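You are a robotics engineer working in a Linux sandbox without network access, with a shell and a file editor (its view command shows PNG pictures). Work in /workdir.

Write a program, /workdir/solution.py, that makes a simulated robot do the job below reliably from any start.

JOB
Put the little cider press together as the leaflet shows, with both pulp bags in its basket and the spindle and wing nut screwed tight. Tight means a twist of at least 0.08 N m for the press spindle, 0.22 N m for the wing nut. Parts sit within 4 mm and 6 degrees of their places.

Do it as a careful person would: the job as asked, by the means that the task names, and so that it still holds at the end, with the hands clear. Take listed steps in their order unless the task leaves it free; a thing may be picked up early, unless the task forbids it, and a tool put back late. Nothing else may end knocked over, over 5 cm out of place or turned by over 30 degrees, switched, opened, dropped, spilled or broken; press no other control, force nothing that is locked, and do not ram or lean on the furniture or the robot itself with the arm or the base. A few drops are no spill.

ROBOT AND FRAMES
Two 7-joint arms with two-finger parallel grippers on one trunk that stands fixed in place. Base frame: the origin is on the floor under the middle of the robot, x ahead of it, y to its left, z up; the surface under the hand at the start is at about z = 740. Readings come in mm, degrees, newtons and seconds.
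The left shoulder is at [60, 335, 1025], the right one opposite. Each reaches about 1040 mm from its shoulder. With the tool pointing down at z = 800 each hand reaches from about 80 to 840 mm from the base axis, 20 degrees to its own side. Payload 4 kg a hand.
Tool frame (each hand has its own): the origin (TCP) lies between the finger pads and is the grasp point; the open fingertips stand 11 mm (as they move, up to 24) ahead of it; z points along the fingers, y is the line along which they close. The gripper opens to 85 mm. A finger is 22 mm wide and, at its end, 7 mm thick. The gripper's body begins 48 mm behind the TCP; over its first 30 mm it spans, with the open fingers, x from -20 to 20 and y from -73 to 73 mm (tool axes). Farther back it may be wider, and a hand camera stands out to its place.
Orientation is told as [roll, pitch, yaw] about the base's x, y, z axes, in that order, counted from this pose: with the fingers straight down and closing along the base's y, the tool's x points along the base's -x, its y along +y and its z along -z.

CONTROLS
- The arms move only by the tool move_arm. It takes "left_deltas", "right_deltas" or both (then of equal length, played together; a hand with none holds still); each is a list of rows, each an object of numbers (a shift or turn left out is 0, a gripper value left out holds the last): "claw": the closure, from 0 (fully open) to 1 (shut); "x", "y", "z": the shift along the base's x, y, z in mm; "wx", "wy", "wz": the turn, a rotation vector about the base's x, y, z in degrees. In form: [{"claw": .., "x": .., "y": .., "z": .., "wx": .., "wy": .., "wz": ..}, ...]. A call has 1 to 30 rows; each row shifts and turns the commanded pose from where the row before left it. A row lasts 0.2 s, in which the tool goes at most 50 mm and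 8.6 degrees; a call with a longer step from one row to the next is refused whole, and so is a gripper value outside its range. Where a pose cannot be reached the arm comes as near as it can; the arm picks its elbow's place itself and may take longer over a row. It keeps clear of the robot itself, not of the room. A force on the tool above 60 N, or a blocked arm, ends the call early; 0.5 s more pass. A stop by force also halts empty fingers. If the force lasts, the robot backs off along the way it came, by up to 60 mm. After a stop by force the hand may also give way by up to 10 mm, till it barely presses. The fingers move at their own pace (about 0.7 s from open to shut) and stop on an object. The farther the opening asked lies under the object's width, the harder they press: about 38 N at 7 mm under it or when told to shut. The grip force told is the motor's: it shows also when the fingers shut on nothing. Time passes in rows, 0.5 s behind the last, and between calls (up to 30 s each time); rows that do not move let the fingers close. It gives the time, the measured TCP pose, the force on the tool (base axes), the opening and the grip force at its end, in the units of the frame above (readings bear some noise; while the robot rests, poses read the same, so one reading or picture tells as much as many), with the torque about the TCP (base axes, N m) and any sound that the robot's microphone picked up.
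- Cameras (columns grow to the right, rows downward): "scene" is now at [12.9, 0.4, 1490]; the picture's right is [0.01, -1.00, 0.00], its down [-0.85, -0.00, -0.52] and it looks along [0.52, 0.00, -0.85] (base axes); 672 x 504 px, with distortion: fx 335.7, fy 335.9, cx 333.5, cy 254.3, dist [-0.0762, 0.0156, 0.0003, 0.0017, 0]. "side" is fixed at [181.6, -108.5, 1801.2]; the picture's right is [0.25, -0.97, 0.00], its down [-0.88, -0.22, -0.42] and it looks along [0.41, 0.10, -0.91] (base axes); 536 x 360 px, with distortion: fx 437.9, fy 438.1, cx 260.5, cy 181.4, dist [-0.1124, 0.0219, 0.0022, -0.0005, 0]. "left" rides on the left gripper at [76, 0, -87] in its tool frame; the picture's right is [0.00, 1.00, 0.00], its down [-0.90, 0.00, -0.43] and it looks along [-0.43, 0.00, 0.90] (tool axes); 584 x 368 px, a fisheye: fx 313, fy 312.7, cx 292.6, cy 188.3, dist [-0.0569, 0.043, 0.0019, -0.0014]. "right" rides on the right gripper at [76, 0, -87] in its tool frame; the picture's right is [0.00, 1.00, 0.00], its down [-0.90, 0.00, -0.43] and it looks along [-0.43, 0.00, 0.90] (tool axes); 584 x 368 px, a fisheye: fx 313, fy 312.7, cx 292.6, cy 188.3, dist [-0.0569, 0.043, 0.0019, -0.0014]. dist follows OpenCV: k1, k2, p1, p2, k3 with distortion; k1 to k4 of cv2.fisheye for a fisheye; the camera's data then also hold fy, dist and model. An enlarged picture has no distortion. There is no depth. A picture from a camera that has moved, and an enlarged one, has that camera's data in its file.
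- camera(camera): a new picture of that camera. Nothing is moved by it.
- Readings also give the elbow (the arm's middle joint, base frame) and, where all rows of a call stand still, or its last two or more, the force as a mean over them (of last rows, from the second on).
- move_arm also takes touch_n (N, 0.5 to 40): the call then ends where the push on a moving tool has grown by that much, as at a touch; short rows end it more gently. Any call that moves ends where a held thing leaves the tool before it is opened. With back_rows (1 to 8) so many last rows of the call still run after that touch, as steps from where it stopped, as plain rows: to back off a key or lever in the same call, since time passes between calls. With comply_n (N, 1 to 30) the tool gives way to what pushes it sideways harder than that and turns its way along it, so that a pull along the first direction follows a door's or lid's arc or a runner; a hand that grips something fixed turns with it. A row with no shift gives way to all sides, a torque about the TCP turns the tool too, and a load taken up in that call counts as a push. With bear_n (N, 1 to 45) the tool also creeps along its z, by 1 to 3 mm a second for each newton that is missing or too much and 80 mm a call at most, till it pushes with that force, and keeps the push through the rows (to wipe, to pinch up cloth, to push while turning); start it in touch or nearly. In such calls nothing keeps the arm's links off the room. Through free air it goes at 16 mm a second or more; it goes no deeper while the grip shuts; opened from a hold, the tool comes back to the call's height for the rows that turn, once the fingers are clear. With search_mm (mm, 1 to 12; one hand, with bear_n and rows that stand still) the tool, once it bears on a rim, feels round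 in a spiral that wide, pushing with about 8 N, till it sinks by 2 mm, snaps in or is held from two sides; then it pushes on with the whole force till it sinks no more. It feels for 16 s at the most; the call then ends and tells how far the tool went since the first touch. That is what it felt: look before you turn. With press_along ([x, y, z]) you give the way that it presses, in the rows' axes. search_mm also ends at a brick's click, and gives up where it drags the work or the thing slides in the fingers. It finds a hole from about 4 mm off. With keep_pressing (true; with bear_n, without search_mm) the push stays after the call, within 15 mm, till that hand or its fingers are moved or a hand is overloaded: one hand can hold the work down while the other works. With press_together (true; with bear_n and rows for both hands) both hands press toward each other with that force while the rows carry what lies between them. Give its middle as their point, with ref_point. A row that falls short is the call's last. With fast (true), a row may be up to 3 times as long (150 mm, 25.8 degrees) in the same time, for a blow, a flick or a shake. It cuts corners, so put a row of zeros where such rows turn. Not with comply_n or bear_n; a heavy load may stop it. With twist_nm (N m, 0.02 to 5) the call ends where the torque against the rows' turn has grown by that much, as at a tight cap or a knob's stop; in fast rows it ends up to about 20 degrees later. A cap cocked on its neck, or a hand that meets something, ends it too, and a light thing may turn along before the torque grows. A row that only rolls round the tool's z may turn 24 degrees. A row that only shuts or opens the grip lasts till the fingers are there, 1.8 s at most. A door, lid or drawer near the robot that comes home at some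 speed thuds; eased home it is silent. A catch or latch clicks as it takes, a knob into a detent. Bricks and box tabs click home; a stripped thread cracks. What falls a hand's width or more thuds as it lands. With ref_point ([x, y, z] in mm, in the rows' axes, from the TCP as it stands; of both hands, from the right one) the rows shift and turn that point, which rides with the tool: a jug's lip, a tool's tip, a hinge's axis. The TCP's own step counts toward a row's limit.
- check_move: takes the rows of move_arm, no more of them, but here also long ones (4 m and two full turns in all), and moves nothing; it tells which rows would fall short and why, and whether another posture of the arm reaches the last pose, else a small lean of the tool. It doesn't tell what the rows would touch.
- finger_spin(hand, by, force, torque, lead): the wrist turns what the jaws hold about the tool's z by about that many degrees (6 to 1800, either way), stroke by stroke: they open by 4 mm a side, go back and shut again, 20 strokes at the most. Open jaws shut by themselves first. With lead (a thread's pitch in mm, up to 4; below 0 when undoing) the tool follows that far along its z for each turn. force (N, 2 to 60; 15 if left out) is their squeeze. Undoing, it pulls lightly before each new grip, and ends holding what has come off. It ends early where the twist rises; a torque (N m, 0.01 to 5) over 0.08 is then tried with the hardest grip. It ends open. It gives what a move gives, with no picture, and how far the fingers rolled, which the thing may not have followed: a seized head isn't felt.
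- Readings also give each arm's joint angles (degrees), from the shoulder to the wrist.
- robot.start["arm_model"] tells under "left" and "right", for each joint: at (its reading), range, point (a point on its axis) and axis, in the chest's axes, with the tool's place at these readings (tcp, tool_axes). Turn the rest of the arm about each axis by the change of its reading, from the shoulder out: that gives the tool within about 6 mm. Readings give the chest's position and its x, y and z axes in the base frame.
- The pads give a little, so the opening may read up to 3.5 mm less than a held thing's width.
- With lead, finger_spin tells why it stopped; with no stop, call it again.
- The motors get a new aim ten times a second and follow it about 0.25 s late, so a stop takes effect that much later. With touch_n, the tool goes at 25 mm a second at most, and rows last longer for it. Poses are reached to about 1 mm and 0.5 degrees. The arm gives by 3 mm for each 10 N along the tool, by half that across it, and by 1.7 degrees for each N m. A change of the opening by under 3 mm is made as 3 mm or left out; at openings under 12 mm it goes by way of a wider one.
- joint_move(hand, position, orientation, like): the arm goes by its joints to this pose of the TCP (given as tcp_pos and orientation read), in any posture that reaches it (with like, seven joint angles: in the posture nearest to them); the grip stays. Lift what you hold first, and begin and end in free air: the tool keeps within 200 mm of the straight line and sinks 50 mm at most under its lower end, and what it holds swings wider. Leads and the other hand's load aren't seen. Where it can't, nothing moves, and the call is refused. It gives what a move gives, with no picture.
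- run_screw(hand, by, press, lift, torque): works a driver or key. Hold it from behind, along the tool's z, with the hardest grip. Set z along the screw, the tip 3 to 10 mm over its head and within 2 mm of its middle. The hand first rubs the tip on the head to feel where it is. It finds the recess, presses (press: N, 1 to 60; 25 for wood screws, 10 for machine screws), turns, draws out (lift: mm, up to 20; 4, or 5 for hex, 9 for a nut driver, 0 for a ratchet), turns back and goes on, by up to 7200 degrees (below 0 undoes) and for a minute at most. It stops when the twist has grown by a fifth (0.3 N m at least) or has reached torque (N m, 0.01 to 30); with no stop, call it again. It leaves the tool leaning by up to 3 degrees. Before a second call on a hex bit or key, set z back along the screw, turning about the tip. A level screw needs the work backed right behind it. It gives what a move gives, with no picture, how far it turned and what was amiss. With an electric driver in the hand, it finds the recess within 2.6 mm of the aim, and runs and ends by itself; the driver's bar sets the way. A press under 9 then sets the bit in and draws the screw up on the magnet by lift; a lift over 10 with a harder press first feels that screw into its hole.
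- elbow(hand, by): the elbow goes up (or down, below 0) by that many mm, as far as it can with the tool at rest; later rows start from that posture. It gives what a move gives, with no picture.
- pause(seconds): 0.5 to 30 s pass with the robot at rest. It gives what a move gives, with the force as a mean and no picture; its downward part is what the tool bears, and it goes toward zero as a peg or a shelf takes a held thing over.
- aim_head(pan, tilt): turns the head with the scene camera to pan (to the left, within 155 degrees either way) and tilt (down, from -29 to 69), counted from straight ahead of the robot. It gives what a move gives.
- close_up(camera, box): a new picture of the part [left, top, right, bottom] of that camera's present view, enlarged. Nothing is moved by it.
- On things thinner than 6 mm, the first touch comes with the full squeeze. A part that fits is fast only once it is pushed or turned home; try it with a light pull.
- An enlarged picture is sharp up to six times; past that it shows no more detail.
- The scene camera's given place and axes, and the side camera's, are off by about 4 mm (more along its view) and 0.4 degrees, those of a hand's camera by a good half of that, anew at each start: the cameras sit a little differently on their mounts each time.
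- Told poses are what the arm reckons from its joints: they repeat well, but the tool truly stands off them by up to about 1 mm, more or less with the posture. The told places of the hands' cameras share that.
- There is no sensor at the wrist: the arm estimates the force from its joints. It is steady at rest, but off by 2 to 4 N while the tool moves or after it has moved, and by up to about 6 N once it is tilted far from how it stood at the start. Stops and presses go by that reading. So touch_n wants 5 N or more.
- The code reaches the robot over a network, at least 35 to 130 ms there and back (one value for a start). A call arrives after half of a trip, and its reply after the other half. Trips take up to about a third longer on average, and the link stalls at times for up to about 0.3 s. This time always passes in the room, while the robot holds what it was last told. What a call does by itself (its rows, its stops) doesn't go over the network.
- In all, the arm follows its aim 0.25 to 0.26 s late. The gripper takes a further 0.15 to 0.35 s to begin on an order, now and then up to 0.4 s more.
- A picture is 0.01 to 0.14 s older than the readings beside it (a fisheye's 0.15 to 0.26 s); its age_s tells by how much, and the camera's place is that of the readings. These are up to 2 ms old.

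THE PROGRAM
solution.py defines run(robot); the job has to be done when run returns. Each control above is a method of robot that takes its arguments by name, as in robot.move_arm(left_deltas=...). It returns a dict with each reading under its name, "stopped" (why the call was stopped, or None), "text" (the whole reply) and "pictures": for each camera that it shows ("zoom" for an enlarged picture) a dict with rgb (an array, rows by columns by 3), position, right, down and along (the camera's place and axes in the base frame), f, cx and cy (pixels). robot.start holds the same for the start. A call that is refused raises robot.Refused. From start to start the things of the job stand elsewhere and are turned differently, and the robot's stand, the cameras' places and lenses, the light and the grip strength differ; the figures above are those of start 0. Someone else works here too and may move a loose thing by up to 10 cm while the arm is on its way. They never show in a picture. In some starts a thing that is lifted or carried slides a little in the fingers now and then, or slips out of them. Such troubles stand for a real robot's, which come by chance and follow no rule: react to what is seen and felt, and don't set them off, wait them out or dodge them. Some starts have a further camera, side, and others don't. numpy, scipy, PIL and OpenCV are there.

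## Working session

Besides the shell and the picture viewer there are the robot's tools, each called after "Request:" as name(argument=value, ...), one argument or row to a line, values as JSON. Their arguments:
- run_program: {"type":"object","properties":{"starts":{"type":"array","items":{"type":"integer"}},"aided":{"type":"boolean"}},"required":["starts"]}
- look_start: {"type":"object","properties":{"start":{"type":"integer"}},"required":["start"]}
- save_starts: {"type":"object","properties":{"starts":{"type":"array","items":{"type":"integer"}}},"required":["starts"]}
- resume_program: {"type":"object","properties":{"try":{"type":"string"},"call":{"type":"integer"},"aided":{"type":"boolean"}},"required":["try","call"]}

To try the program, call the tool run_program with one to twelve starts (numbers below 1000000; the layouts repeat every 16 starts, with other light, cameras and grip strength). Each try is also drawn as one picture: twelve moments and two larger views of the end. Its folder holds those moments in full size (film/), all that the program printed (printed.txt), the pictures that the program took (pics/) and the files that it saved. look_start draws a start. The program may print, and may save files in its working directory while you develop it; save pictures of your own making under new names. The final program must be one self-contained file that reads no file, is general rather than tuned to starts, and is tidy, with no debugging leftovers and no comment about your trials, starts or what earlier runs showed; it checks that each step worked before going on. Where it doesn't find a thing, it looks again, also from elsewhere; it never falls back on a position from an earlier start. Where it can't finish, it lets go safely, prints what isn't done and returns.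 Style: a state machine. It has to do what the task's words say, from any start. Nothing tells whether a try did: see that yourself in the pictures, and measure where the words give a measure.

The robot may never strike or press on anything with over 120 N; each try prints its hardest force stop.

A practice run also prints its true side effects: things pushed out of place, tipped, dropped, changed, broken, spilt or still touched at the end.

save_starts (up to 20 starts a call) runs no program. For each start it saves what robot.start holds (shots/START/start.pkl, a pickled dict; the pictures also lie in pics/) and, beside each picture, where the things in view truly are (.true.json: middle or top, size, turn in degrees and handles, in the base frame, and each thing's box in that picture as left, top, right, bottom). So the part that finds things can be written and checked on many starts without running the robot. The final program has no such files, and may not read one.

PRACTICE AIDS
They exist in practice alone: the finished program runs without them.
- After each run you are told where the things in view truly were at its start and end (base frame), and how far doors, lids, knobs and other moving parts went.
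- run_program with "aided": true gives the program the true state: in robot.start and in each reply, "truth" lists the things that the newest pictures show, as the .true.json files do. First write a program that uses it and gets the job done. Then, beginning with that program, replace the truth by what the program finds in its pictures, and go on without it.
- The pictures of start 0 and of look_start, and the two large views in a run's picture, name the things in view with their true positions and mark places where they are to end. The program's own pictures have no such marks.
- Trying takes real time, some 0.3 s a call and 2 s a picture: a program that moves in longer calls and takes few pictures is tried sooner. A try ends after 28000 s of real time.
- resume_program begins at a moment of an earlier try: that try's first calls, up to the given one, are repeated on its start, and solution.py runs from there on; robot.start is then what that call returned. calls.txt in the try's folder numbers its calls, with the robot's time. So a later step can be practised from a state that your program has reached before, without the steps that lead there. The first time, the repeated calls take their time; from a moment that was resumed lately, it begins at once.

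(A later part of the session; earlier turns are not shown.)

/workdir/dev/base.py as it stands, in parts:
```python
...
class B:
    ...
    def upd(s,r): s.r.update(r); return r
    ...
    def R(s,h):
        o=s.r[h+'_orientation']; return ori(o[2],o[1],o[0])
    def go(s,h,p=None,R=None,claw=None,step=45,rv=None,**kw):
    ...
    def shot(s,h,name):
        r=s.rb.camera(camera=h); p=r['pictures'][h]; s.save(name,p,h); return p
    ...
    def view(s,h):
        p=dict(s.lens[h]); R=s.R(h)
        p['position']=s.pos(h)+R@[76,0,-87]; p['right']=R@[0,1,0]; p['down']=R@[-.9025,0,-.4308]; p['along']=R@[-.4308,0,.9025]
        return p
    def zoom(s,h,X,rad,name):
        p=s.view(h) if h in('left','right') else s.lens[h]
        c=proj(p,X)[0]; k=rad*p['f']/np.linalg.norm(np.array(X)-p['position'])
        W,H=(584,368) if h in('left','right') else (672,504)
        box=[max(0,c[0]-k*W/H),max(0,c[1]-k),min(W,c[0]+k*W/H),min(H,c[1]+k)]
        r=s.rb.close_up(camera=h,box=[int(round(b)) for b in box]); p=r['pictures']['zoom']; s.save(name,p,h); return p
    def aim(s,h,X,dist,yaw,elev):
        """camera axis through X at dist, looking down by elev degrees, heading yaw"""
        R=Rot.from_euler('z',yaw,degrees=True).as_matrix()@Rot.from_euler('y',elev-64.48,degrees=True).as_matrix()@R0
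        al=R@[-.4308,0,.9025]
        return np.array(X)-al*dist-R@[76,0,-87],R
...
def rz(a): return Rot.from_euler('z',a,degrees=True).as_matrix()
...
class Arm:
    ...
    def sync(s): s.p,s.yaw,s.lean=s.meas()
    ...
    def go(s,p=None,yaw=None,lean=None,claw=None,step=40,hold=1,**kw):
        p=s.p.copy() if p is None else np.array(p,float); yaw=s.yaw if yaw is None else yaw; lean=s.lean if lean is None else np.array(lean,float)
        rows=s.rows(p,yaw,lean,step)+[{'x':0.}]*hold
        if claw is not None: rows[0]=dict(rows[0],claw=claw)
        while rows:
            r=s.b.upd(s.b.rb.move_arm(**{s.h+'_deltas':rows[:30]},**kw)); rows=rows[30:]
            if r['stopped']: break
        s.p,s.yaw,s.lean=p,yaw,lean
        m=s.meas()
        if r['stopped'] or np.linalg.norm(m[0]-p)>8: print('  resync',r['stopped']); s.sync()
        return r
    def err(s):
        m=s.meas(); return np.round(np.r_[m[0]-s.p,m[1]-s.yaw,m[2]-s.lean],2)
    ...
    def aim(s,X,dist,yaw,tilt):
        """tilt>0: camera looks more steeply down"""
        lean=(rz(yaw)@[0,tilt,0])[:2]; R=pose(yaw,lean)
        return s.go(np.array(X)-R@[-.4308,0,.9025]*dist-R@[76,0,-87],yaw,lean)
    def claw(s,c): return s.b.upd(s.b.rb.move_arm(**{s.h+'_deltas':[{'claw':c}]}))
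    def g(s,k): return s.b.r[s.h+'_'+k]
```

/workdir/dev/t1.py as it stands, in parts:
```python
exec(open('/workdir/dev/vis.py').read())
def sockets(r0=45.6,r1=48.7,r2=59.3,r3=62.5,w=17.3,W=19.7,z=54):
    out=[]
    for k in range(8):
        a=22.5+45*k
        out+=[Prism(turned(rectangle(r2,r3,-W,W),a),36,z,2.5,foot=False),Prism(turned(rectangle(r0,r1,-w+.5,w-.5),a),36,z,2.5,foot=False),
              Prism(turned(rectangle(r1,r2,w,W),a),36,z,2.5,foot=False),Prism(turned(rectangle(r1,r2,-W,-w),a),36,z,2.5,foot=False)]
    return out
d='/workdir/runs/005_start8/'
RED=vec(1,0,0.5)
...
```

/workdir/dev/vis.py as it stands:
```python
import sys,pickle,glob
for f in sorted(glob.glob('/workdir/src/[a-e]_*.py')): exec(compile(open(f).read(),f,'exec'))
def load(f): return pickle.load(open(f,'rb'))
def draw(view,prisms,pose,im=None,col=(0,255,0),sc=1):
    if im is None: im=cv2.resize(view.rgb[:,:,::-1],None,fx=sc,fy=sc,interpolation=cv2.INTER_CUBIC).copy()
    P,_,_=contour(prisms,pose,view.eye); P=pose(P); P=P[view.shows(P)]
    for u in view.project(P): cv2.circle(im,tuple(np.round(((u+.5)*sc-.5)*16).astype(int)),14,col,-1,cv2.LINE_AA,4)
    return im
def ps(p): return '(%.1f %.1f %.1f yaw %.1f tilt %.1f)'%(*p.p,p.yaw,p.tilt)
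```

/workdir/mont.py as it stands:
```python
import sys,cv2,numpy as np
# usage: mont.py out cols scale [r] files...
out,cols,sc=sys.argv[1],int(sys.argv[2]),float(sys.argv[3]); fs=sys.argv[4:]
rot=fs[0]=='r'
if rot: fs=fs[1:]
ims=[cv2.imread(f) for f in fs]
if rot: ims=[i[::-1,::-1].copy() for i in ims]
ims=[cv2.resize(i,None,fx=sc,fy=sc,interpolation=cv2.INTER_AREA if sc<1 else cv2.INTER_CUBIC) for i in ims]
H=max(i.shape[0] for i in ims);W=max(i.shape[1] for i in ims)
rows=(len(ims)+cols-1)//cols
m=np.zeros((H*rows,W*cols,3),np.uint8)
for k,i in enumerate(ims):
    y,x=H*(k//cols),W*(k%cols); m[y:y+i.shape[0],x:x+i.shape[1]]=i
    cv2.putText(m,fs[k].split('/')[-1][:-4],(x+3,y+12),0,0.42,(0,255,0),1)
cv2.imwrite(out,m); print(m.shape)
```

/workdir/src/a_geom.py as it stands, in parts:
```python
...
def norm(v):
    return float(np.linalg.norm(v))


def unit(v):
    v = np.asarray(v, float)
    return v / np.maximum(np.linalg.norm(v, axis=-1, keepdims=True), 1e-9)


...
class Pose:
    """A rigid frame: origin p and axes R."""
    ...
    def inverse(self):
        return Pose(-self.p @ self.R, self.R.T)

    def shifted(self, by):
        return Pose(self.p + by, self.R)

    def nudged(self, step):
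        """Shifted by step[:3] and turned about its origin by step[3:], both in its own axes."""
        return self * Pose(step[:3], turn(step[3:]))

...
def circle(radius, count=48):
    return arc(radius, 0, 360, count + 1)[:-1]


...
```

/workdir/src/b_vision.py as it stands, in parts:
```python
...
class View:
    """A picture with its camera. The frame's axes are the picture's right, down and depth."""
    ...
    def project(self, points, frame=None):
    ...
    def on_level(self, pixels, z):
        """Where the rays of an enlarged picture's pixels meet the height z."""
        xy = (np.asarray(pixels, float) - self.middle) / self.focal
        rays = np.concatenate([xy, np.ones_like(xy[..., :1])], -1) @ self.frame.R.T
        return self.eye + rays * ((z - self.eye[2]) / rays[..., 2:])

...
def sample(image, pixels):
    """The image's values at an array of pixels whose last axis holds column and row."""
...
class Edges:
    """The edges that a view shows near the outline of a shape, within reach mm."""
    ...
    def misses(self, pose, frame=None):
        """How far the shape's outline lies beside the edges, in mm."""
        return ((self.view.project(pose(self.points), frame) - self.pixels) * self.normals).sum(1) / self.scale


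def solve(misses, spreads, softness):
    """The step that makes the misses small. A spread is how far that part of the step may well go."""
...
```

```bash
cd /workdir; cat > dev/t2.py <<'E'
exec(open('/workdir/dev/vis.py').read())
src=open('/workdir/dev/t1.py').read(); exec(src[src.index('def sockets'):src.index("d='/workdir")])
RED=vec(1,0,0.5); S=sockets(45.5,48.75,59.3,62.6,17.2,19.7)
for d,P0 in (('006_start8',Pose.at(588,103,740,-16)),('006_start4',Pose.at(518,112,740,-175)),('006_start13',Pose.at(580,43,740,-89))):
  for h in 'LR':
    pics=[load(f'/workdir/runs/{d}/cal{h}{i}.pkl') for i in range(8)]; E=[]; zz=[]
    for p in pics:
        v=View(p); best=None
        for dz in (0,8,-8):
            pose,q=fit([v],S,P0.shifted(dz*unit(v.eye-P0.p)),reaches=(5,4,3,1.5,.8),contrast=RED,spreads=(20,20,10,0,0,10))
            if best is None or q>best[1]: best=pose,q
            if q>.85: break
        pose,q=best; zz.append('%.1f@%d(%.2f)'%(pose.p[2]-740,norm(v.eye-P0(vec(0,0,54))),q))
        if q>.7: E.append(Edges(v,S,pose,.8,RED))
    print(d,h,*zz)
    f0=[e.view.focal.copy() for e in E]
    for fs in (0,10):
        def mis(s):
            for e,f in zip(E,f0): e.view.focal=f*(1+s[12]/100)
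            return np.concatenate([e.misses(P0.nudged(s[6:12]),e.view.told.nudged(s[:6]))*e.weights for e in E])
        sp=[5,5,15,1,1,1,20,20,10,0,0,10,fs]
        s=solve(mis,sp,3); s=s+solve(lambda t:mis(s+t),sp,.3)
        print('  ',np.round(s[:6],2),round(s[12],2),ps(P0.nudged(s[6:12])),round(np.median(np.abs(mis(s))),3))
        print('      ',*[np.round(solve(lambda t:e.misses(P0.nudged(s[6:12]).nudged(t),e.view.told.nudged(s[:6])),ON_LEVEL,.3)[[0,1,5]],1) for e in E])
E
python3 dev/t2.py
```

```text
006_start8 L -1.3@184(0.97) 1.3@346(0.98) -0.2@290(0.95) 1.2@289(0.93) 0.8@235(0.97) -0.6@195(0.96) 2.0@325(0.97) 0.2@256(0.98)
   [ 2.11  0.99 -1.21  0.15 -0.16 -0.12] 0.0 (589.2 104.2 740.7 yaw -15.7 tilt 0.0) 0.321
       [0.5 0.2 0. ] [-0.   0.2  0. ] [-1.7  0.5  0. ] [ 1.4 -0.7  0. ] [-0.7 -0.2  0.1] [ 0.2 -0.  -0. ] [-0.1  0.1  0.1] [-0.3  0.  -0.1]
   [ 2.13  0.76 -4.54  0.08 -0.15 -0.13] 1.31 (589.2 104.2 741.1 yaw -15.7 tilt 0.0) 0.302
       [0.5 0.1 0. ] [-0.   0.2  0. ] [-1.8  0.6  0. ] [ 1.5 -0.9 -0. ] [-0.7 -0.3  0.1] [ 0.3 -0.  -0.1] [-0.1  0.1  0.1] [-0.3  0.1 -0.1]
006_start8 R 10.2@186(0.89) 12.4@345(0.97) 12.6@345(0.98) 11.3@290(0.93) 13.1@235(0.94) 12.1@195(0.98) 16.4@326(0.97) 11.2@256(0.98)
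   [ 0.04  1.29 12.67 -0.12  0.21  0.36] 0.0 (588.8 105.5 740.4 yaw -16.2 tilt 0.0) 0.27
       [ 0.1  0.  -0.1] [-0.1  0.  -0. ] [-0.   0.1 -0.1] [-0.9 -2.1  0.1] [ 0.1  0.1 -0.1] [-0.2 -0.1  0. ] [-0.5 -0.4  0. ] [0.3 0.  0.1]
   [ 0.36  0.93  7.8  -0.21  0.11  0.4 ] 2.12 (588.8 105.4 740.7 yaw -16.3 tilt 0.0) 0.2
       [ 0.   0.1 -0.1] [-0. -0. -0.] [ 0.   0.1 -0. ] [-1.1 -2.4  0.1] [ 0.1  0.3 -0. ] [-0.1 -0.   0. ] [-0.4 -0.3  0.1] [ 0.3 -0.   0.1]
006_start4 L -0.6@187(0.97) 2.2@348(0.97) 1.6@290(0.95) 1.3@293(0.95) 1.7@237(0.98) -0.0@197(0.97) 4.1@327(0.97) 0.7@256(0.99)
   [-1.19  1.85 -1.45  0.21 -0.02  0.6 ] 0.0 (518.7 111.5 741.7 yaw -175.4 tilt 0.0) 0.315
       [ 0.1 -0.1  0.2] [0.2 0.1 0. ] [ 0.7 -1.6  0.1] [-2.   1.1  0.1] [-0.2 -0.3  0. ] [-0.1  0.1  0. ] [ 0.3 -0.1  0. ] [ 0.   0.1 -0.1]
   [-1.35  1.59 -5.47  0.14  0.03  0.63] 1.87 (518.7 111.5 741.7 yaw -175.4 tilt 0.0) 0.27
       [ 0.1 -0.   0.1] [ 0.1 -0.1  0. ] [ 0.9 -2.   0.1] [-2.3  1.3  0. ] [-0.2 -0.2  0. ] [-0.1  0.1  0. ] [ 0.1 -0.1 -0.1] [-0.   0.2 -0.1]
006_start4 R 3.9@185(0.98) 6.6@346(0.94) 4.5@307(0.99) 5.2@289(0.95) 5.4@234(0.98) 4.7@194(0.98) 8.2@325(0.98) 5.4@256(0.95)
   [ 1.57  0.74  5.25 -0.13 -0.05  0.2 ] 0.0 (518.5 112.8 739.9 yaw -175.2 tilt 0.0) 0.331
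       [-0.1 -0.   0. ] [ 0.2 -0.3 -0. ] [-0.6 -0.6 -0. ] [0.8 0.8 0. ] [ 0.2 -0.1  0.2] [0.  0.1 0. ] [0.5 0.  0. ] [-0.3  0.2 -0.1]
   [ 1.85  0.57  1.86 -0.19 -0.12  0.43] 1.76 (518.5 112.8 739.8 yaw -175.4 tilt 0.0) 0.272
       [-0.2 -0.1 -0. ] [ 0.2 -0.  -0. ] [-0.7 -0.8  0. ] [ 0.7  1.5 -0.1] [ 0.2 -0.1  0.2] [-0.   0.1  0. ] [0.3 0.  0. ] [-0.5  0.2 -0.1]
006_start13 L 2.6@185(0.98) 5.7@346(0.98) 4.4@291(0.94) 4.3@289(0.94) 4.1@235(0.97) 3.1@195(0.97) 5.7@325(0.98) 4.0@256(0.98)
   [-1.71  1.15  1.12  0.2   0.19 -0.11] 0.0 (580.7 44.1 742.4 yaw -88.5 tilt 0.0) 0.299
       [-0.1  0.2 -0. ] [-0.1 -0.1 -0. ] [-2.  -0.8 -0. ] [1.4 0.7 0.1] [ 0.1 -0.1  0. ] [0.1 0.1 0.1] [0.3 0.  0. ] [-0.1 -0.4 -0.2]
   [-1.68  0.95 -2.43  0.14  0.17 -0.17] 1.54 (580.8 44.1 742.5 yaw -88.4 tilt 0.0) 0.258
       [-0.1  0.2 -0. ] [-0.  0. -0.] [-2.3 -0.8  0. ] [1.7 0.8 0. ] [ 0.  -0.1  0. ] [0.  0.1 0.1] [0.2 0.  0. ] [-0.2 -0.5 -0.2]
006_start13 R 2.3@186(0.98) 4.8@347(0.98) 3.0@303(0.97) 3.2@291(0.97) 3.8@235(0.97) 3.4@196(0.98) 5.0@326(0.97) 4.3@257(0.97)
   [-1.59  0.27 -0.94 -0.07 -0.17 -0.67] 0.0 (579.6 43.8 744.2 yaw -88.1 tilt 0.0) 0.34
       [ 0.4  0.  -0.1] [-0.1 -0.1 -0. ] [-0.5  0.1 -0. ] [ 0.8 -2.1 -0. ] [0.1 0.3 0.3] [ 0.3 -0.   0. ] [-0.4 -0.3  0.2] [-0.4  0.9 -0.1]
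   [-1.49 -0.01 -2.87 -0.1  -0.19 -0.72] 0.92 (579.6 43.9 743.9 yaw -88.0 tilt 0.0) 0.33
       [ 0.4 -0.1 -0.1] [ 0.  -0.1 -0. ] [-0.4  0.1 -0. ] [ 0.8 -2.3 -0.1] [0.1 0.3 0.2] [ 0.4 -0.   0.1] [-0.3 -0.3  0.1] [-0.3  0.9 -0.1]
```

```bash
cd /workdir; python3 - <<'E'
s=open('dev/t2.py').read()
s=s[:s.index("    for fs in (0,10):")]+'''    for fs in (0,10):
        class SP(Pose):
            def __call__(s,X): return Pose.__call__(s,(X-vec(0,0,54))*s.k+vec(0,0,54))
        def sp_(P,k): q=SP(P.p,P.R); q.k=1+k/100; return q
        def mis(s):
            for e,f in zip(E,f0): e.view.focal=f*(1+s[12]/100)
            return np.concatenate([e.misses(sp_(P0.nudged(s[6:12]),s[13]),e.view.told.nudged(s[:6]))*e.weights for e in E])
        sp=[5,5,15,1,1,1,20,20,10,0,0,10,fs,10]
        s=solve(mis,sp,3); s=s+solve(lambda t:mis(s+t),sp,.3)
        print('  ',np.round(s[:6],2),np.round(s[12:],2),ps(P0.nudged(s[6:12])),round(np.median(np.abs(mis(s))),3))
        if not fs: print('      ',*[np.round(solve(lambda t:e.misses(sp_(P0.nudged(s[6:12]).nudged(t),s[13]),e.view.told.nudged(s[:6])),ON_LEVEL,.3)[[0,1,5]],1) for e in E])
'''
open('dev/t2.py','w').write(s.replace("    print(d,h,*zz)\n",""))
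E
python3 dev/t2.py
```

```text
   [ 2.13  0.5  -6.84  0.   -0.15 -0.31] [0.   2.28] (589.1 104.2 741.5 yaw -15.5 tilt 0.0) 0.217
       [0.5 0.  0. ] [0.1 0.4 0. ] [-0.1 -0.1 -0. ] [-0.1 -0.1  0. ] [-0.6 -0.2  0. ] [ 0.3  0.  -0.1] [-0.1  0.1  0. ] [-0.3  0.1 -0.1]
   [ 2.13  0.59 -6.08  0.02 -0.15 -0.31] [-0.29  2.28] (589.1 104.2 741.5 yaw -15.5 tilt 0.0) 0.219
   [ 0.55  0.91  5.48 -0.24  0.08  0.4 ] [0.   2.94] (588.7 105.5 741.2 yaw -16.3 tilt 0.0) 0.19
       [ 0.1  0.2 -0.1] [-0.  -0.1 -0. ] [ 0.  0. -0.] [-0.1 -0.2  0.1] [ 0.1  0.3 -0. ] [-0.1 -0.   0. ] [-0.4 -0.2  0.1] [ 0.3 -0.   0.1]
   [ 0.48  0.9   6.88 -0.23  0.09  0.39] [-0.74  3.16] (588.7 105.5 741.1 yaw -16.2 tilt 0.0) 0.189
   [-1.56  1.68 -7.92  0.16  0.08  0.33] [0.   2.88] (518.8 111.6 742.2 yaw -175.1 tilt 0.0) 0.226
       [0.4 0.1 0.1] [0.5 0.  0. ] [-0.5 -0.3  0. ] [-0.4 -0.1  0.1] [-0.1 -0.1  0. ] [-0.1  0.1 -0. ] [-0.  -0.  -0.1] [ 0.1  0.1 -0.1]
   [-1.56  1.61 -7.04  0.15  0.08  0.33] [-0.36  2.91] (518.8 111.6 742.2 yaw -175.1 tilt 0.0) 0.223
   [ 1.98  0.48  1.19 -0.2  -0.14  0.14] [0.   2.02] (518.5 112.8 740.1 yaw -175.1 tilt 0.0) 0.197
       [-0.1 -0.1 -0. ] [ 0.2 -0.1 -0. ] [-0.1  0.1 -0. ] [-0.1 -0.   0. ] [ 0.2 -0.2  0.1] [-0.   0.2  0. ] [ 0.3 -0.   0. ] [-0.4  0.2 -0.1]
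   [ 1.98  0.48  1.02 -0.2  -0.14  0.14] [0.07 2.02] (518.5 112.8 740.1 yaw -175.1 tilt 0.0) 0.196
   [-1.51  0.84 -4.98  0.1   0.11  0.13] [0.   2.44] (580.7 44.1 743.2 yaw -88.7 tilt 0.0) 0.205
       [-0.   0.1 -0. ] [ 0.2  0.2 -0. ] [-0.3  0.  -0. ] [-0.1  0.   0.1] [ 0.1 -0.  -0. ] [0.  0.2 0.1] [ 0.1 -0.   0. ] [-0.2 -0.6 -0.2]
   [-1.48  0.92 -3.61  0.12  0.11  0.13] [-0.56  2.46] (580.7 44.1 743.2 yaw -88.7 tilt 0.0) 0.202
   [-1.89 -0.05 -5.05 -0.12 -0.09 -0.29] [0.  1.9] (579.5 43.8 744.2 yaw -88.4 tilt 0.0) 0.288
       [ 0.4  0.1 -0.1] [-0.2  0.2 -0. ] [-0.3 -0.5 -0. ] [-0.  -0.5 -0. ] [0.1 0.5 0.2] [0.4 0.1 0.1] [-0.3 -0.3  0.1] [-0.5  1.  -0.1]
   [-1.99  0.17 -3.5  -0.08 -0.07 -0.26] [-0.67  1.95] (579.5 43.8 744.2 yaw -88.5 tilt 0.0) 0.274
```

```bash
cd /workdir; cat > dev/e4.py <<'E'
def hd(a): return rz(a)[:,0]
def tr(b,name,near):
    t=[t for t in b.r.get('truth',[]) if name in t['name']]
    if not t: return None
    t=min(t,key=lambda t:np.linalg.norm(np.array(t['centre'])-near)); return t['centre'],t['yaw'],t['tilt']
def run(robot):
    b=B(robot); L=Arm(b,'left'); R=Arm(b,'right')
    R.go([350,-470,1080],-60)
    pan=np.array([589.1,104.2,0]); pyaw=-15.7
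    L.go([470,330,1010],90,claw=.72)
    L.go([pan[0]-20,pan[1],1010]); L.go([pan[0]-20,pan[1],812],claw=1); L.go(L.p+[0,0,-30],touch_n=6,step=3); print('floor',L.g('tcp_pos')); L.go([pan[0]-20,pan[1],1010],claw=.72)
    offs=[(0,0),(0,0),(1,0),(0,1),(-2,0),(0,-2),(2,2),(0,0)]
    for k,(sx,sy) in enumerate([(x,y) for x in (520,465) for y in (285,335,385,435)]):
        L.go([sx,sy,1010],90,claw=.72); L.go([sx,sy,880]); 
        if k==0: b.zoom('left',[sx,sy,850],30,'pre')
        L.go([sx,sy,858]); L.claw(1); print(k,'grip',L.g('opening'),L.g('finger_force'),L.g('wrist_force'),L.err())
        L.go([sx,sy,1020]); 
        a=pyaw+22.5+45*k; yaw=(a+90-20)%180+20
        s=pan+55.3*hd(a)+offs[k][0]*hd(a)+offs[k][1]*hd(a+90)
        L.go(s+[0,0,1020 if k>1 else 1000],yaw); L.go(s+[0,0,912]); e=L.err(); 
        b.zoom('left',s+[0,0,795],20,'own%d'%k)
        if k<2: b.zoom('scene',s+[0,0,850],70,'sc%d'%k)
        print('  over',e,tr(b,'stave',s+[0,0,850]),np.round(s,1),L.g('wrist_force'))
        r=L.go(s+[0,0,884],touch_n=8,step=3); print('  touch',L.g('tcp_pos'),L.g('wrist_force'),L.g('wrist_torque'))
        if L.g('tcp_pos')[2]>893:
            t0=b.r['t']; r=b.upd(robot.move_arm(left_deltas=[{'x':0}]*3,bear_n=10,search_mm=4)); print('  search',round(r['t']-t0,1),r['stopped'],L.g('tcp_pos'),L.g('wrist_force'),[l for l in r['text'].split('\n') if not l.startswith(('left','right','chest','head','t:'))]); L.sync()
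        L.claw(.72); L.go(L.p+[0,0,60]); b.shot('left','after%d'%k); print('  after',tr(b,'stave',s+[0,0,840]))
        L.go(np.r_[L.p[:2],1010])
    L.aim(pan+[0,0,894],230,100,20); b.zoom('left',pan+[0,0,894],50,'ring')
E
cat dev/base.py dev/e4.py | sed "s/print('  resync',r\['stopped'\]); //" > solution.py
```

```text
(no output)
```

Request:
run_program(
  starts=[8],
  aided=true,
)

```text
start 8: the program ran to its end; ended at 220 s after 120 calls; force stops 0; side effects: none; picture: runs/007_start8/film.png
truly, at the start (base frame, mm): cider press pan middle [585.0, 92.0, 767.0], turned -16.0 degrees; oak stave middle [465.0, 435.0, 805.0], turned -90.0 degrees; oak stave middle [465.0, 385.0, 805.0], turned -90.0 degrees; oak stave middle [465.0, 335.0, 805.0], turned -90.0 degrees; oak stave middle [465.0, 285.0, 805.0], turned -90.0 degrees; oak stave middle [520.0, 435.0, 805.0], turned -90.0 degrees; oak stave middle [520.0, 385.0, 805.0], turned -90.0 degrees; oak stave middle [520.0, 335.0, 805.0], turned -90.0 degrees; oak stave middle [520.0, 285.0, 805.0], turned -90.0 degrees; basket hoop middle [712.0, 432.0, 749.0], turned -67.0 degrees; pulp bag middle [547.0, -92.0, 792.0], turned 107.0 degrees; half round board middle [609.0, -274.0, 753.0], turned -80.0 degrees; pressing block middle [564.0, -185.0, 752.0], turned -55.0 degrees; pulp bag middle [463.0, -268.0, 792.0], turned -55.0 degrees; half round board middle [471.0, -170.0, 753.0], turned -90.0 degrees; pressing block middle [450.0, -392.0, 752.0], turned -169.0 degrees
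truly, at the end (base frame, mm): cider press pan middle [585.0, 92.0, 767.0], turned -16.0 degrees; oak stave middle [592.0, 100.0, 815.0], turned -128.0 degrees; oak stave middle [595.0, 49.0, 835.0], turned 7.0 degrees; oak stave middle [538.0, 48.0, 835.0], turned -39.0 degrees; oak stave middle [534.0, 97.0, 835.0], turned -84.0 degrees; oak stave middle [544.0, 139.0, 835.0], turned -128.0 degrees; oak stave middle [582.0, 158.0, 835.0], turned 7.0 degrees; oak stave middle [623.0, 147.0, 835.0], turned -38.0 degrees; oak stave middle [643.0, 111.0, 835.0], turned -83.0 degrees; basket hoop middle [712.0, 432.0, 749.0], turned -67.0 degrees; pulp bag middle [547.0, -92.0, 792.0], turned 107.0 degrees; half round board middle [609.0, -274.0, 753.0], turned -80.0 degrees; pressing block middle [564.0, -185.0, 752.0], turned -55.0 degrees; pulp bag middle [463.0, -268.0, 792.0], turned -55.0 degrees; half round board middle [471.0, -170.0, 753.0], turned -90.0 degrees; pressing block middle [450.0, -392.0, 752.0], turned -169.0 degrees
mmanded pose is now the measured one [582.6, 160.2, 887.4] [0.5, -0.1, 1.2] ['the left tool went since the first touch: [1.0, 0.0, -17.9]', 'stopped in row 3 (left hand): it sank and bears again, or is held from two sides; the commanded pose is now the measured one']
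  after ([582.0, 158.0, 835.0], 7.0, 0)
3 grip 10.0 45.2 [-0.4, 0.5, 1.7] [ 0.3  -0.6  -0.7  -0.   -0.14 -0.1 ]
  over [-0.22 -0.41 -0.1   0.   -0.33  0.03] ([546.0, 137.0, 860.0], -128.0, 1) [545.  137.6   0. ] [0.6, 1.1, 0.9]
  touch [544.7, 137.2, 887.4] [-1.3, 1.4, 7.4] [0.18, 0.41, 0.16]
  after ([545.0, 138.0, 835.0], -128.0, 0)
4 grip 10.0 44.5 [0.8, 0.5, 1.2] [-0.5  -0.7   0.2  -0.1   0.06  0.21]
  over [ 0.23  0.01  0.    0.1  -0.28 -0.13] ([536.0, 98.0, 859.0], -83.0, 0) [536.2  97.9   0. ] [0.6, 0.2, -0.3]
  touch [536.0, 97.4, 905.8] [0.4, 0.6, 0.9] [-0.09, 0.12, -0.04]
  search 18.3 None [533.6, 96.5, 887.7] [-0.1, 2.2, 8.7] ['the left tool went since the first touch: [-2.0, -0.1, -0.5]']
  after ([534.0, 97.0, 835.0], -84.0, 0)
5 grip 10.0 44.8 [3.3, 1.0, 1.6] [-1.5  -0.5  -5.8  -1.    0.39 -0.26]
  over [-3.83  0.22 -5.9  -1.51 -0.01  0.43] ([548.0, 62.0, 859.0], -40.0, 1) [553.3  62.    0. ] [0.7, -0.3, 0.6]
  touch [549.4, 61.8, 900.3] [1.2, 0.8, 0.9] [0.02, 0.09, 0.08]
  search 8.2 None [543.6, 54.4, 900.1] [3.9, 0.1, 8.6] ['the left tool went since the first touch: [-6.1, -7.5, -0.1]']
  after ([537.0, 47.0, 835.0], -39.0, 1)
6 grip 10.0 44.5 [2.1, -0.9, 1.0] [-1.5   0.7  -5.8  -0.1   0.66  0.05]
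  over [-2.37  1.36 -6.2  -0.09 -0.97  0.47] ([596.0, 47.0, 859.0], 7.0, 3) [597.9  47.5   0. ] [1.3, 0.1, -0.5]
  touch [595.4, 48.7, 900.4] [1.3, 0.0, 0.9] [0.14, 0.16, 0.15]
  search 11.9 stopped in row 3 (left hand): it sank and bears again, or is held from two sides; the commanded pose is now the measured one [593.7, 53.0, 881.9] [0.6, 0.8, 1.7] ['the left tool went since the first touch: [-1.3, 4.3, -18.3]', 'stopped in row 3 (left hand): it sank and bears again, or is held from two sides; the commanded pose is now the measured one']
  after ([595.0, 49.0, 835.0], 7.0, 0)
7 grip 10.0 45.0 [0.6, 0.9, 1.5] [ 0.1  -0.4   0.3  -0.08 -0.02  0.19]
  over [ 0.44 -0.9  -0.2  -0.29  0.24 -0.36] ([636.0, 69.0, 859.0], -128.0, 3) [632.6  70.    0. ] [1.2, 0.4, -0.4]
  touch [633.1, 69.4, 906.3] [1.1, 0.3, 1.0] [0.13, 0.19, 0.09]
  search 17.2 None [633.6, 69.5, 905.9] [0.4, 0.3, 7.3] ['the left tool went since the first touch: [0.3, 0.0, -0.5]']
  after ([643.0, 111.0, 835.0], -83.0, 0)
```

```bash
cd /workdir/runs/007_start8; head -14 printed.txt | cut -c1-250;  python3 ../../mont.py /tmp/b.png 4 0.6 r pre.png own0.png own1.png own2.png own4.png own6.png own7.png ring.png
```

```text
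floor [570.7, 102.8, 799.7]
0 grip 10.0 45.4 [0.4, -1.1, 0.9] [-1.   0.2 -0.6  0.2 -0.  -0.2]
  over [-0.91  0.75 -0.1   0.3  -0.11 -0.11] ([643.0, 111.0, 860.0], -83.0, 0) [644.  110.7   0. ] [0.4, -1.0, 0.0]
  touch [643.2, 110.8, 887.3] [-0.3, 0.4, 5.8] [0.23, 0.26, 0.09]
  after ([643.0, 111.0, 835.0], -83.0, 0)
1 grip 10.0 44.9 [0.2, 0.4, 0.3] [-0.6  0.  -0.1  0.1  0.1  0. ]
  over [ 0.2   0.54 -1.    0.1  -0.   -0.2 ] ([624.0, 148.0, 859.0], -38.0, 0) [623.3 147.7   0. ] [-0.8, 0.8, 0.9]
  touch [622.9, 147.4, 887.5] [-2.1, 0.6, 8.5] [-0.11, 0.06, 0.11]
  after ([623.0, 147.0, 835.0], -38.0, 0)
2 grip 10.0 44.4 [0.6, 1.4, 1.7] [-0.7 -0.3 -0.7  0.1 -0.1 -0.3]
  over [-0.73  0.5  -0.4   0.1   0.09 -0.09] ([581.0, 161.0, 859.0], 7.0, 0) [582.4 160.1   0. ] [-0.1, -1.0, 0.1]
  touch [581.6, 160.3, 905.5] [0.4, -0.4, 1.8] [0.18, 0.13, -0.03]
  search 4.0 stopped in row 3 (left hand): it sank and bears again, or is held from two sides; the commanded pose is now the measured one [582.6, 160.2, 887.4] [0.5, -0.1, 1.2] ['the left tool went since the first touch: [1.0, 0.0, -17.9]', 'stopped 
  after ([582.0, 158.0, 835.0], 7.0, 0)
(700, 1400, 3)
```

View /tmp/b.png

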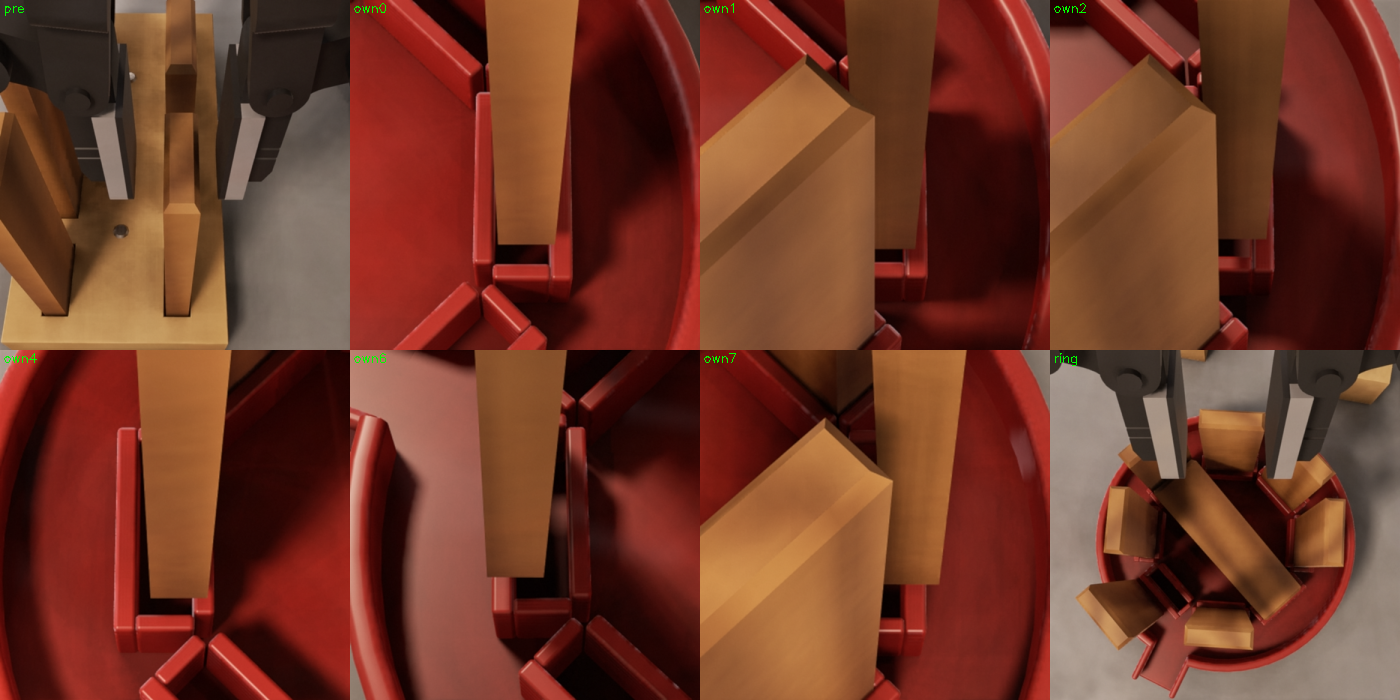

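```bash
cd /workdir; cat >> dev/vis.py <<'E'
def ortho(v,pose,z,half,sc,gain=1.,grid=10):
    n=int(2*half*sc); g=(np.arange(n)+.5)/sc-half; u,w=np.meshgrid(g,-g)
    im=sample(v.rgb,v.project(pose(np.dstack([u,w,np.full_like(u,z)]))))[:,:,::-1]
    im=np.clip(im*float(gain),0,255).astype(np.uint8).copy()
    if grid:
        for x in np.arange(-int(half//grid)*grid,half,grid):
            for y in np.arange(-int(half//grid)*grid,half,grid): cv2.circle(im,(int((x+half)*sc),int((half-y)*sc)),1 if (x and y) else 2,(0,255,0),-1)
    return im
def tri(obs):
    A=np.zeros((3,3));b=np.zeros(3)
    for v,uv in obs:
        d=unit(v.on_level(uv,v.eye[2]-100)-v.eye); M=np.eye(3)-np.outer(d,d); A+=M;b+=M@v.eye
    return np.round(np.linalg.solve(A,b),1)
E
cat > dev/t3.py <<'E'
exec(open('/workdir/dev/vis.py').read())
MR=vec(.55,.91,6.8,-.24,.08,.4); ML=vec(2.13,.5,-5.3,0,-.15,-.31)
def V(n,m): return [View(load(f'/workdir/runs/004_start8/{n}{i}.pkl'),m) for i in range(2)]
def g(x,y,c,r): return (583-(x-380*c)/.65,583-(y-380*r)/.65)
B=V('board',MR);N=V('nut',MR);W=V('washer',MR);S=V('spindle',ML);H=V('hoop',ML);K=V('rack',ML);G=V('bag',MR)
for nm,X,a,b in [('board c',B,g(124,101,0,0),g(511,133,1,0)),('board c',B,g(161,300,0,0),g(531,282,1,0)),('cleat',B,g(171,180,0,0),g(552,164,1,0)),
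 ('hub',N,g(201,587,0,1),g(588,562,1,1)),('tip',N,g(204,473,0,1),g(588,475,1,1)),('knee',N,g(204,497,0,1),g(588,488,1,1)),('root',N,g(202,551,0,1),g(588,537,1,1)),
 ('washer',W,g(980,219,2,0),g(1355,208,3,0)),('sp top',S,g(965,1323,2,3),g(1347,1254,3,3)),('hold',S,g(930,1382,2,3),g(1320,1386,3,3)),('hold',S,g(969,1382,2,3),g(1366,1386,3,3)),
 ('rack',K,g(80,1384,0,3),g(439,1402,1,3)),('rack',K,g(304,1384,0,3),g(702,1402,1,3))]:
    print(nm,tri([(X[0],a),(X[1],b)]))
ims=[ortho(B[0],Pose.at(609,-274,740,-80),12,52,4.5),ortho(N[0],Pose.at(642,-385,740,0),24,52,4.5),ortho(W[0],Pose.at(679,-111,740),9,52,4.5,1.5),
 ortho(G[0],Pose.at(463,-268,740,-55),104,52,4.5),ortho(H[0],Pose.at(712,432,740),19,78,3,2.5),ortho(K[0],Pose.at(492.5,360,740),24,117,2)]
cv2.imwrite('/tmp/a.png',np.vstack([np.hstack(ims[:3]),np.hstack(ims[3:])]))
E
python3 dev/t3.py
```

```text
board c [ 653.6 -242.4  752.8]
board c [ 559.5 -257.4  751.5]
cleat [ 614.7 -264.4  767.6]
hub [ 644.2 -383.1  763.8]
tip [ 694.  -384.2  774.1]
knee [ 682.9 -383.8  774.9]
root [ 660.5 -383.7  764. ]
washer [ 680.5 -110.1  746.4]
sp top [666.6 265.7 925.9]
hold [656.2 287.  778.9]
hold [656.4 242.3 779.1]
rack [442.7 464.3 766.1]
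rack [443.5 254.7 768.5]
```

View /tmp/a.png

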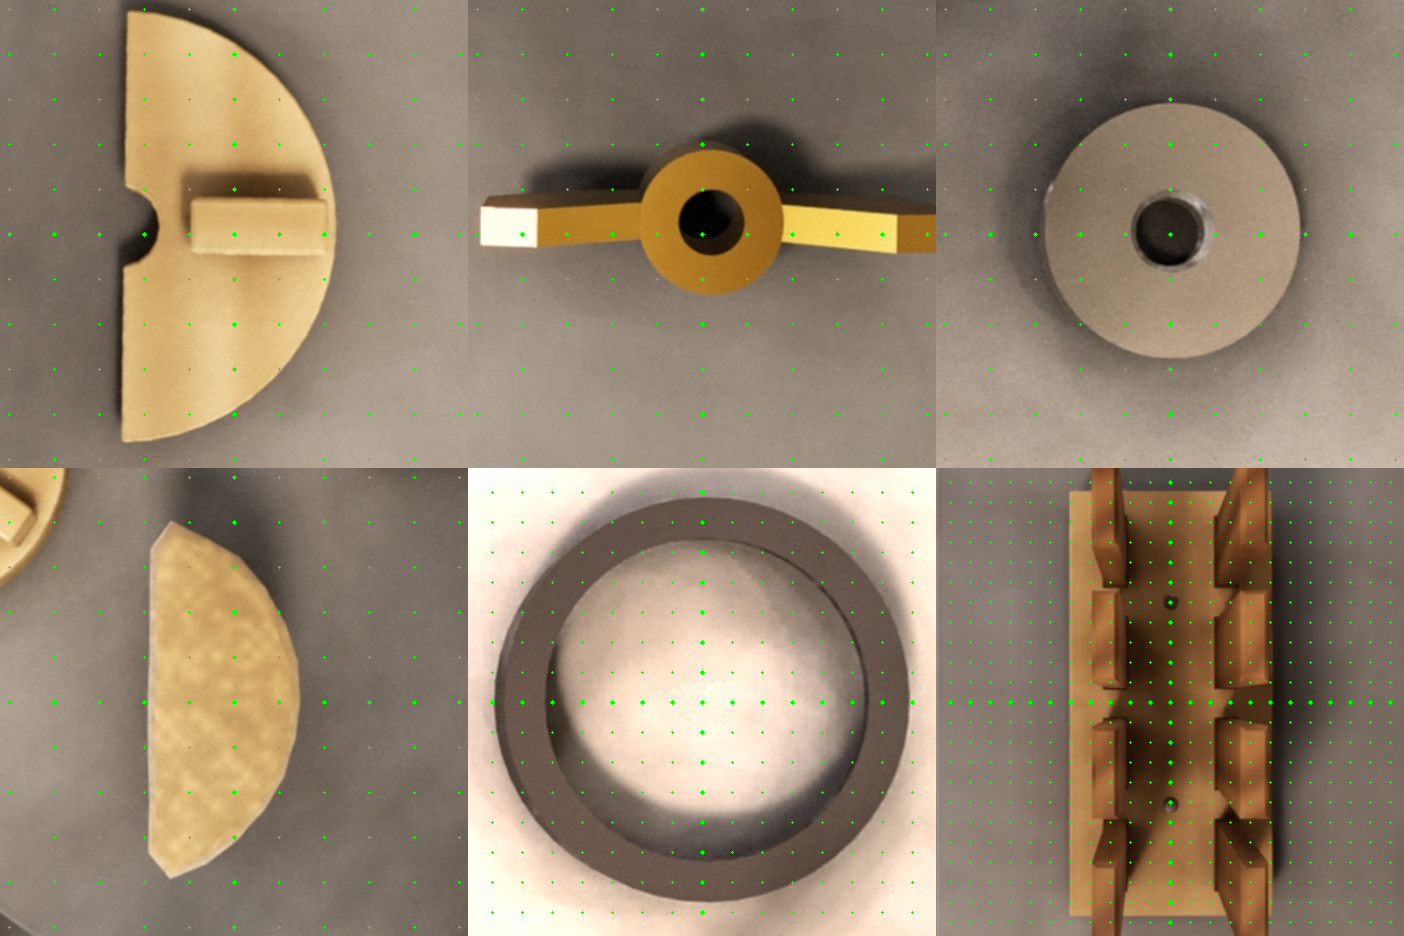

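```bash
cd /workdir; cat > dev/t4.py <<'E'
exec(open('/workdir/dev/vis.py').read())
for s in range(0,16,3):
    d=load(f'shots/{s}/start.pkl')
    for h in('left','right'):
        T=Pose(d[h+'_tcp_pos'],Rotation.from_euler('xyz',d[h+'_orientation'],degrees=True).as_matrix()@np.diag([-1,1,-1])); p=d['pictures'][h]
        M=T.inverse()*View(p).told; print(s,h,np.round(M.p,1),np.round(M.R[:,2],4),p['f'],p['rgb'].shape,end=' | ')
    p=d['pictures']['scene']; print(p['f'],p['rgb'].shape,p['position'])
E
python3 dev/t4.py; python3 mont.py /tmp/b.png 3 0.7 runs/006_start13/tile[012].png runs/006_start4/tile[012].png
```

```text
0 left [ 75.6   0.7 -86.5] [-0.4308 -0.0018  0.9025] 313.0 (368, 584, 3) | 0 right [ 76.1   0.1 -86.3] [-0.43   -0.0013  0.9028] 313.0 (368, 584, 3) | 335.7 (504, 672, 3) [1.29e+01 4.00e-01 1.49e+03]
3 left [ 75.1  -0.5 -86.8] [-4.306e-01  6.000e-04  9.025e-01] 313.0 (368, 584, 3) | 3 right [ 75.4   0.4 -86.8] [-4.303e-01  5.000e-04  9.027e-01] 313.0 (368, 584, 3) | 376.2 (504, 672, 3) [  19.9    2.8 1498.5]
6 left [ 76.1  -1.  -86.4] [-4.297e-01  6.000e-04  9.030e-01] 313.0 (368, 584, 3) | 6 right [ 75.   -0.3 -86.6] [-4.303e-01  3.000e-04  9.027e-01] 313.0 (368, 584, 3) | 381.9 (504, 672, 3) [  12.3    8.3 1489.8]
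9 left [ 75.    0.6 -86.5] [-4.291e-01  6.000e-04  9.032e-01] 313.0 (368, 584, 3) | 9 right [ 75.8   0.6 -86.7] [-4.296e-01 -3.000e-04  9.030e-01] 313.0 (368, 584, 3) | 284.2 (504, 672, 3) [  20.4    2.2 1499.1]
12 left [ 75.3  -0.9 -86.9] [-4.306e-01 -6.000e-04  9.026e-01] 313.0 (368, 584, 3) | 12 right [ 75.2   0.5 -86.6] [-4.303e-01 -7.000e-04  9.027e-01] 313.0 (368, 584, 3) | 325.0 (504, 672, 3) [  14.5   24.  1496.6]
15 left [ 76.   -0.8 -86.4] [-4.302e-01 -3.000e-04  9.027e-01] 313.0 (368, 584, 3) | 15 right [ 75.2  -0.5 -86.5] [-4.306e-01  1.000e-04  9.025e-01] 313.0 (368, 584, 3) | 379.2 (504, 672, 3) [  18.3   13.7 1497.8]
(708, 1410, 3)
```

View /tmp/b.png

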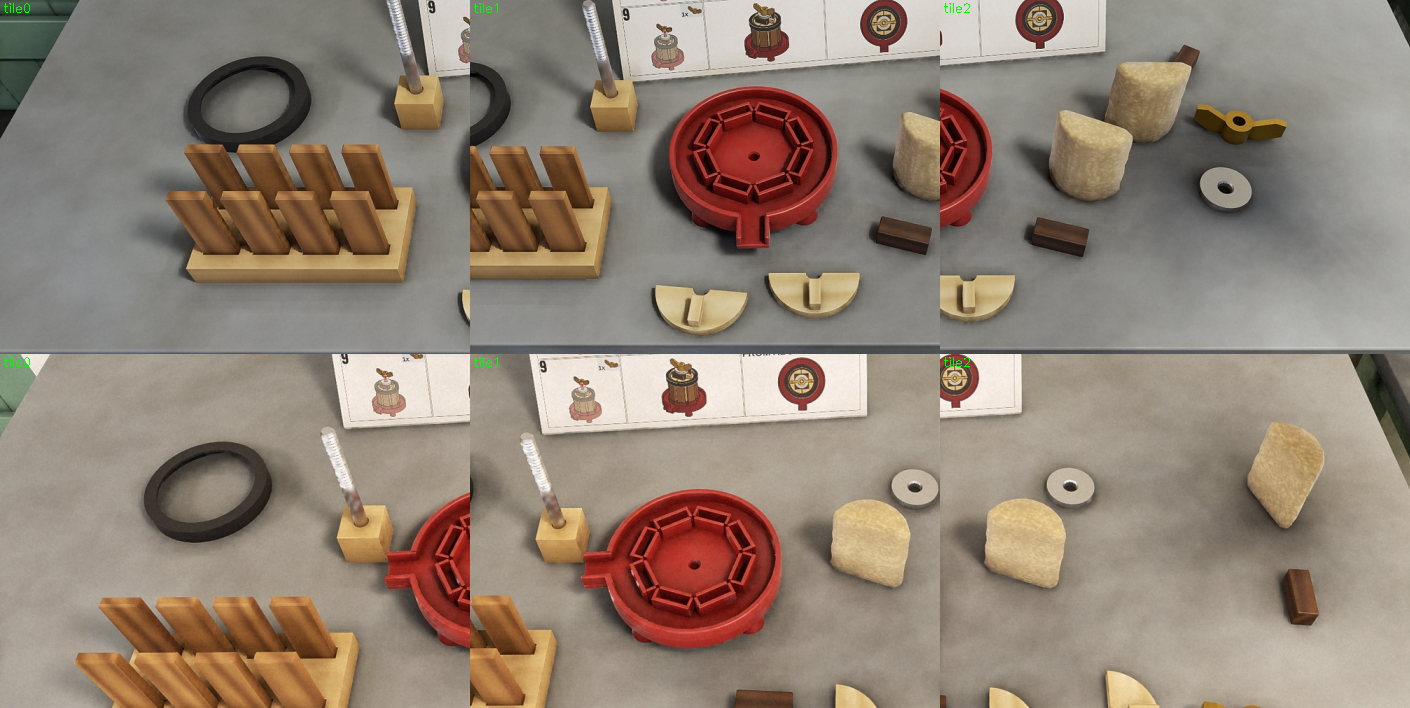

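```bash
cd /workdir; cat > dev/t4.py <<'E'
exec(open('/workdir/dev/vis.py').read())
for d in ('006_start8','006_start13'):
  for h in 'LR':
    print(d,h,*[np.round((Pose(p['tcp'],p['R']).inverse()*View(p).told).p,1) for p in [load(f'runs/{d}/cal{h}{i}.pkl') for i in range(8)]])
p=load('runs/006_start8/tile0.pkl'); print({k:v for k,v in p.items() if k!='rgb'},p['rgb'].shape)
E
python3 dev/t4.py
```

```text
006_start8 L [ 75.1  -1.1 -86.1] [ 74.7  -0.4 -86.4] [ 74.9  -0.4 -86.3] [ 75.1  -0.4 -86.9] [ 76.1  -0.5 -86.6] [ 76.5   0.5 -86. ] [ 76.    0.5 -85.9] [ 75.5   0.8 -86.6]
006_start8 R [ 76.1   0.8 -86.6] [ 76.4   0.5 -86.6] [ 76.3   0.4 -86.7] [ 76.4  -0.3 -86.1] [ 76.   -0.9 -86.4] [ 75.1  -0.7 -86.7] [ 75.2  -0.5 -87.1] [ 75.    0.3 -86.4]
006_start13 L [ 75.3   0.4 -86.3] [ 74.8   0.2 -86.6] [ 75.2   0.3 -86.6] [ 75.1   0.4 -86.9] [ 75.4  -0.8 -86.8] [ 75.9  -0.4 -86.2] [ 76.   -0.3 -86.4] [ 75.9   0.4 -86.5]
006_start13 R [ 76.5   0.  -86.3] [ 76.1   0.  -86.6] [ 76.   -0.1 -86.4] [ 76.2  -0.  -86.7] [ 75.5  -0.3 -87.2] [ 75.2  -0.2 -86.8] [ 75.    0.3 -86.7] [ 75.7   0.5 -86.7]
{'position': array([1.9800e+01, 1.0000e-01, 1.4982e+03]), 'right': array([ 0.0017, -1.    ,  0.    ]), 'down': array([-0.789 , -0.0014, -0.6144]), 'along': array([ 0.6144,  0.0011, -0.789 ]), 'f': 1197.0, 'cx': 864.1, 'cy': 226.9, 'age_s': 0.03} (506, 672, 3)
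```

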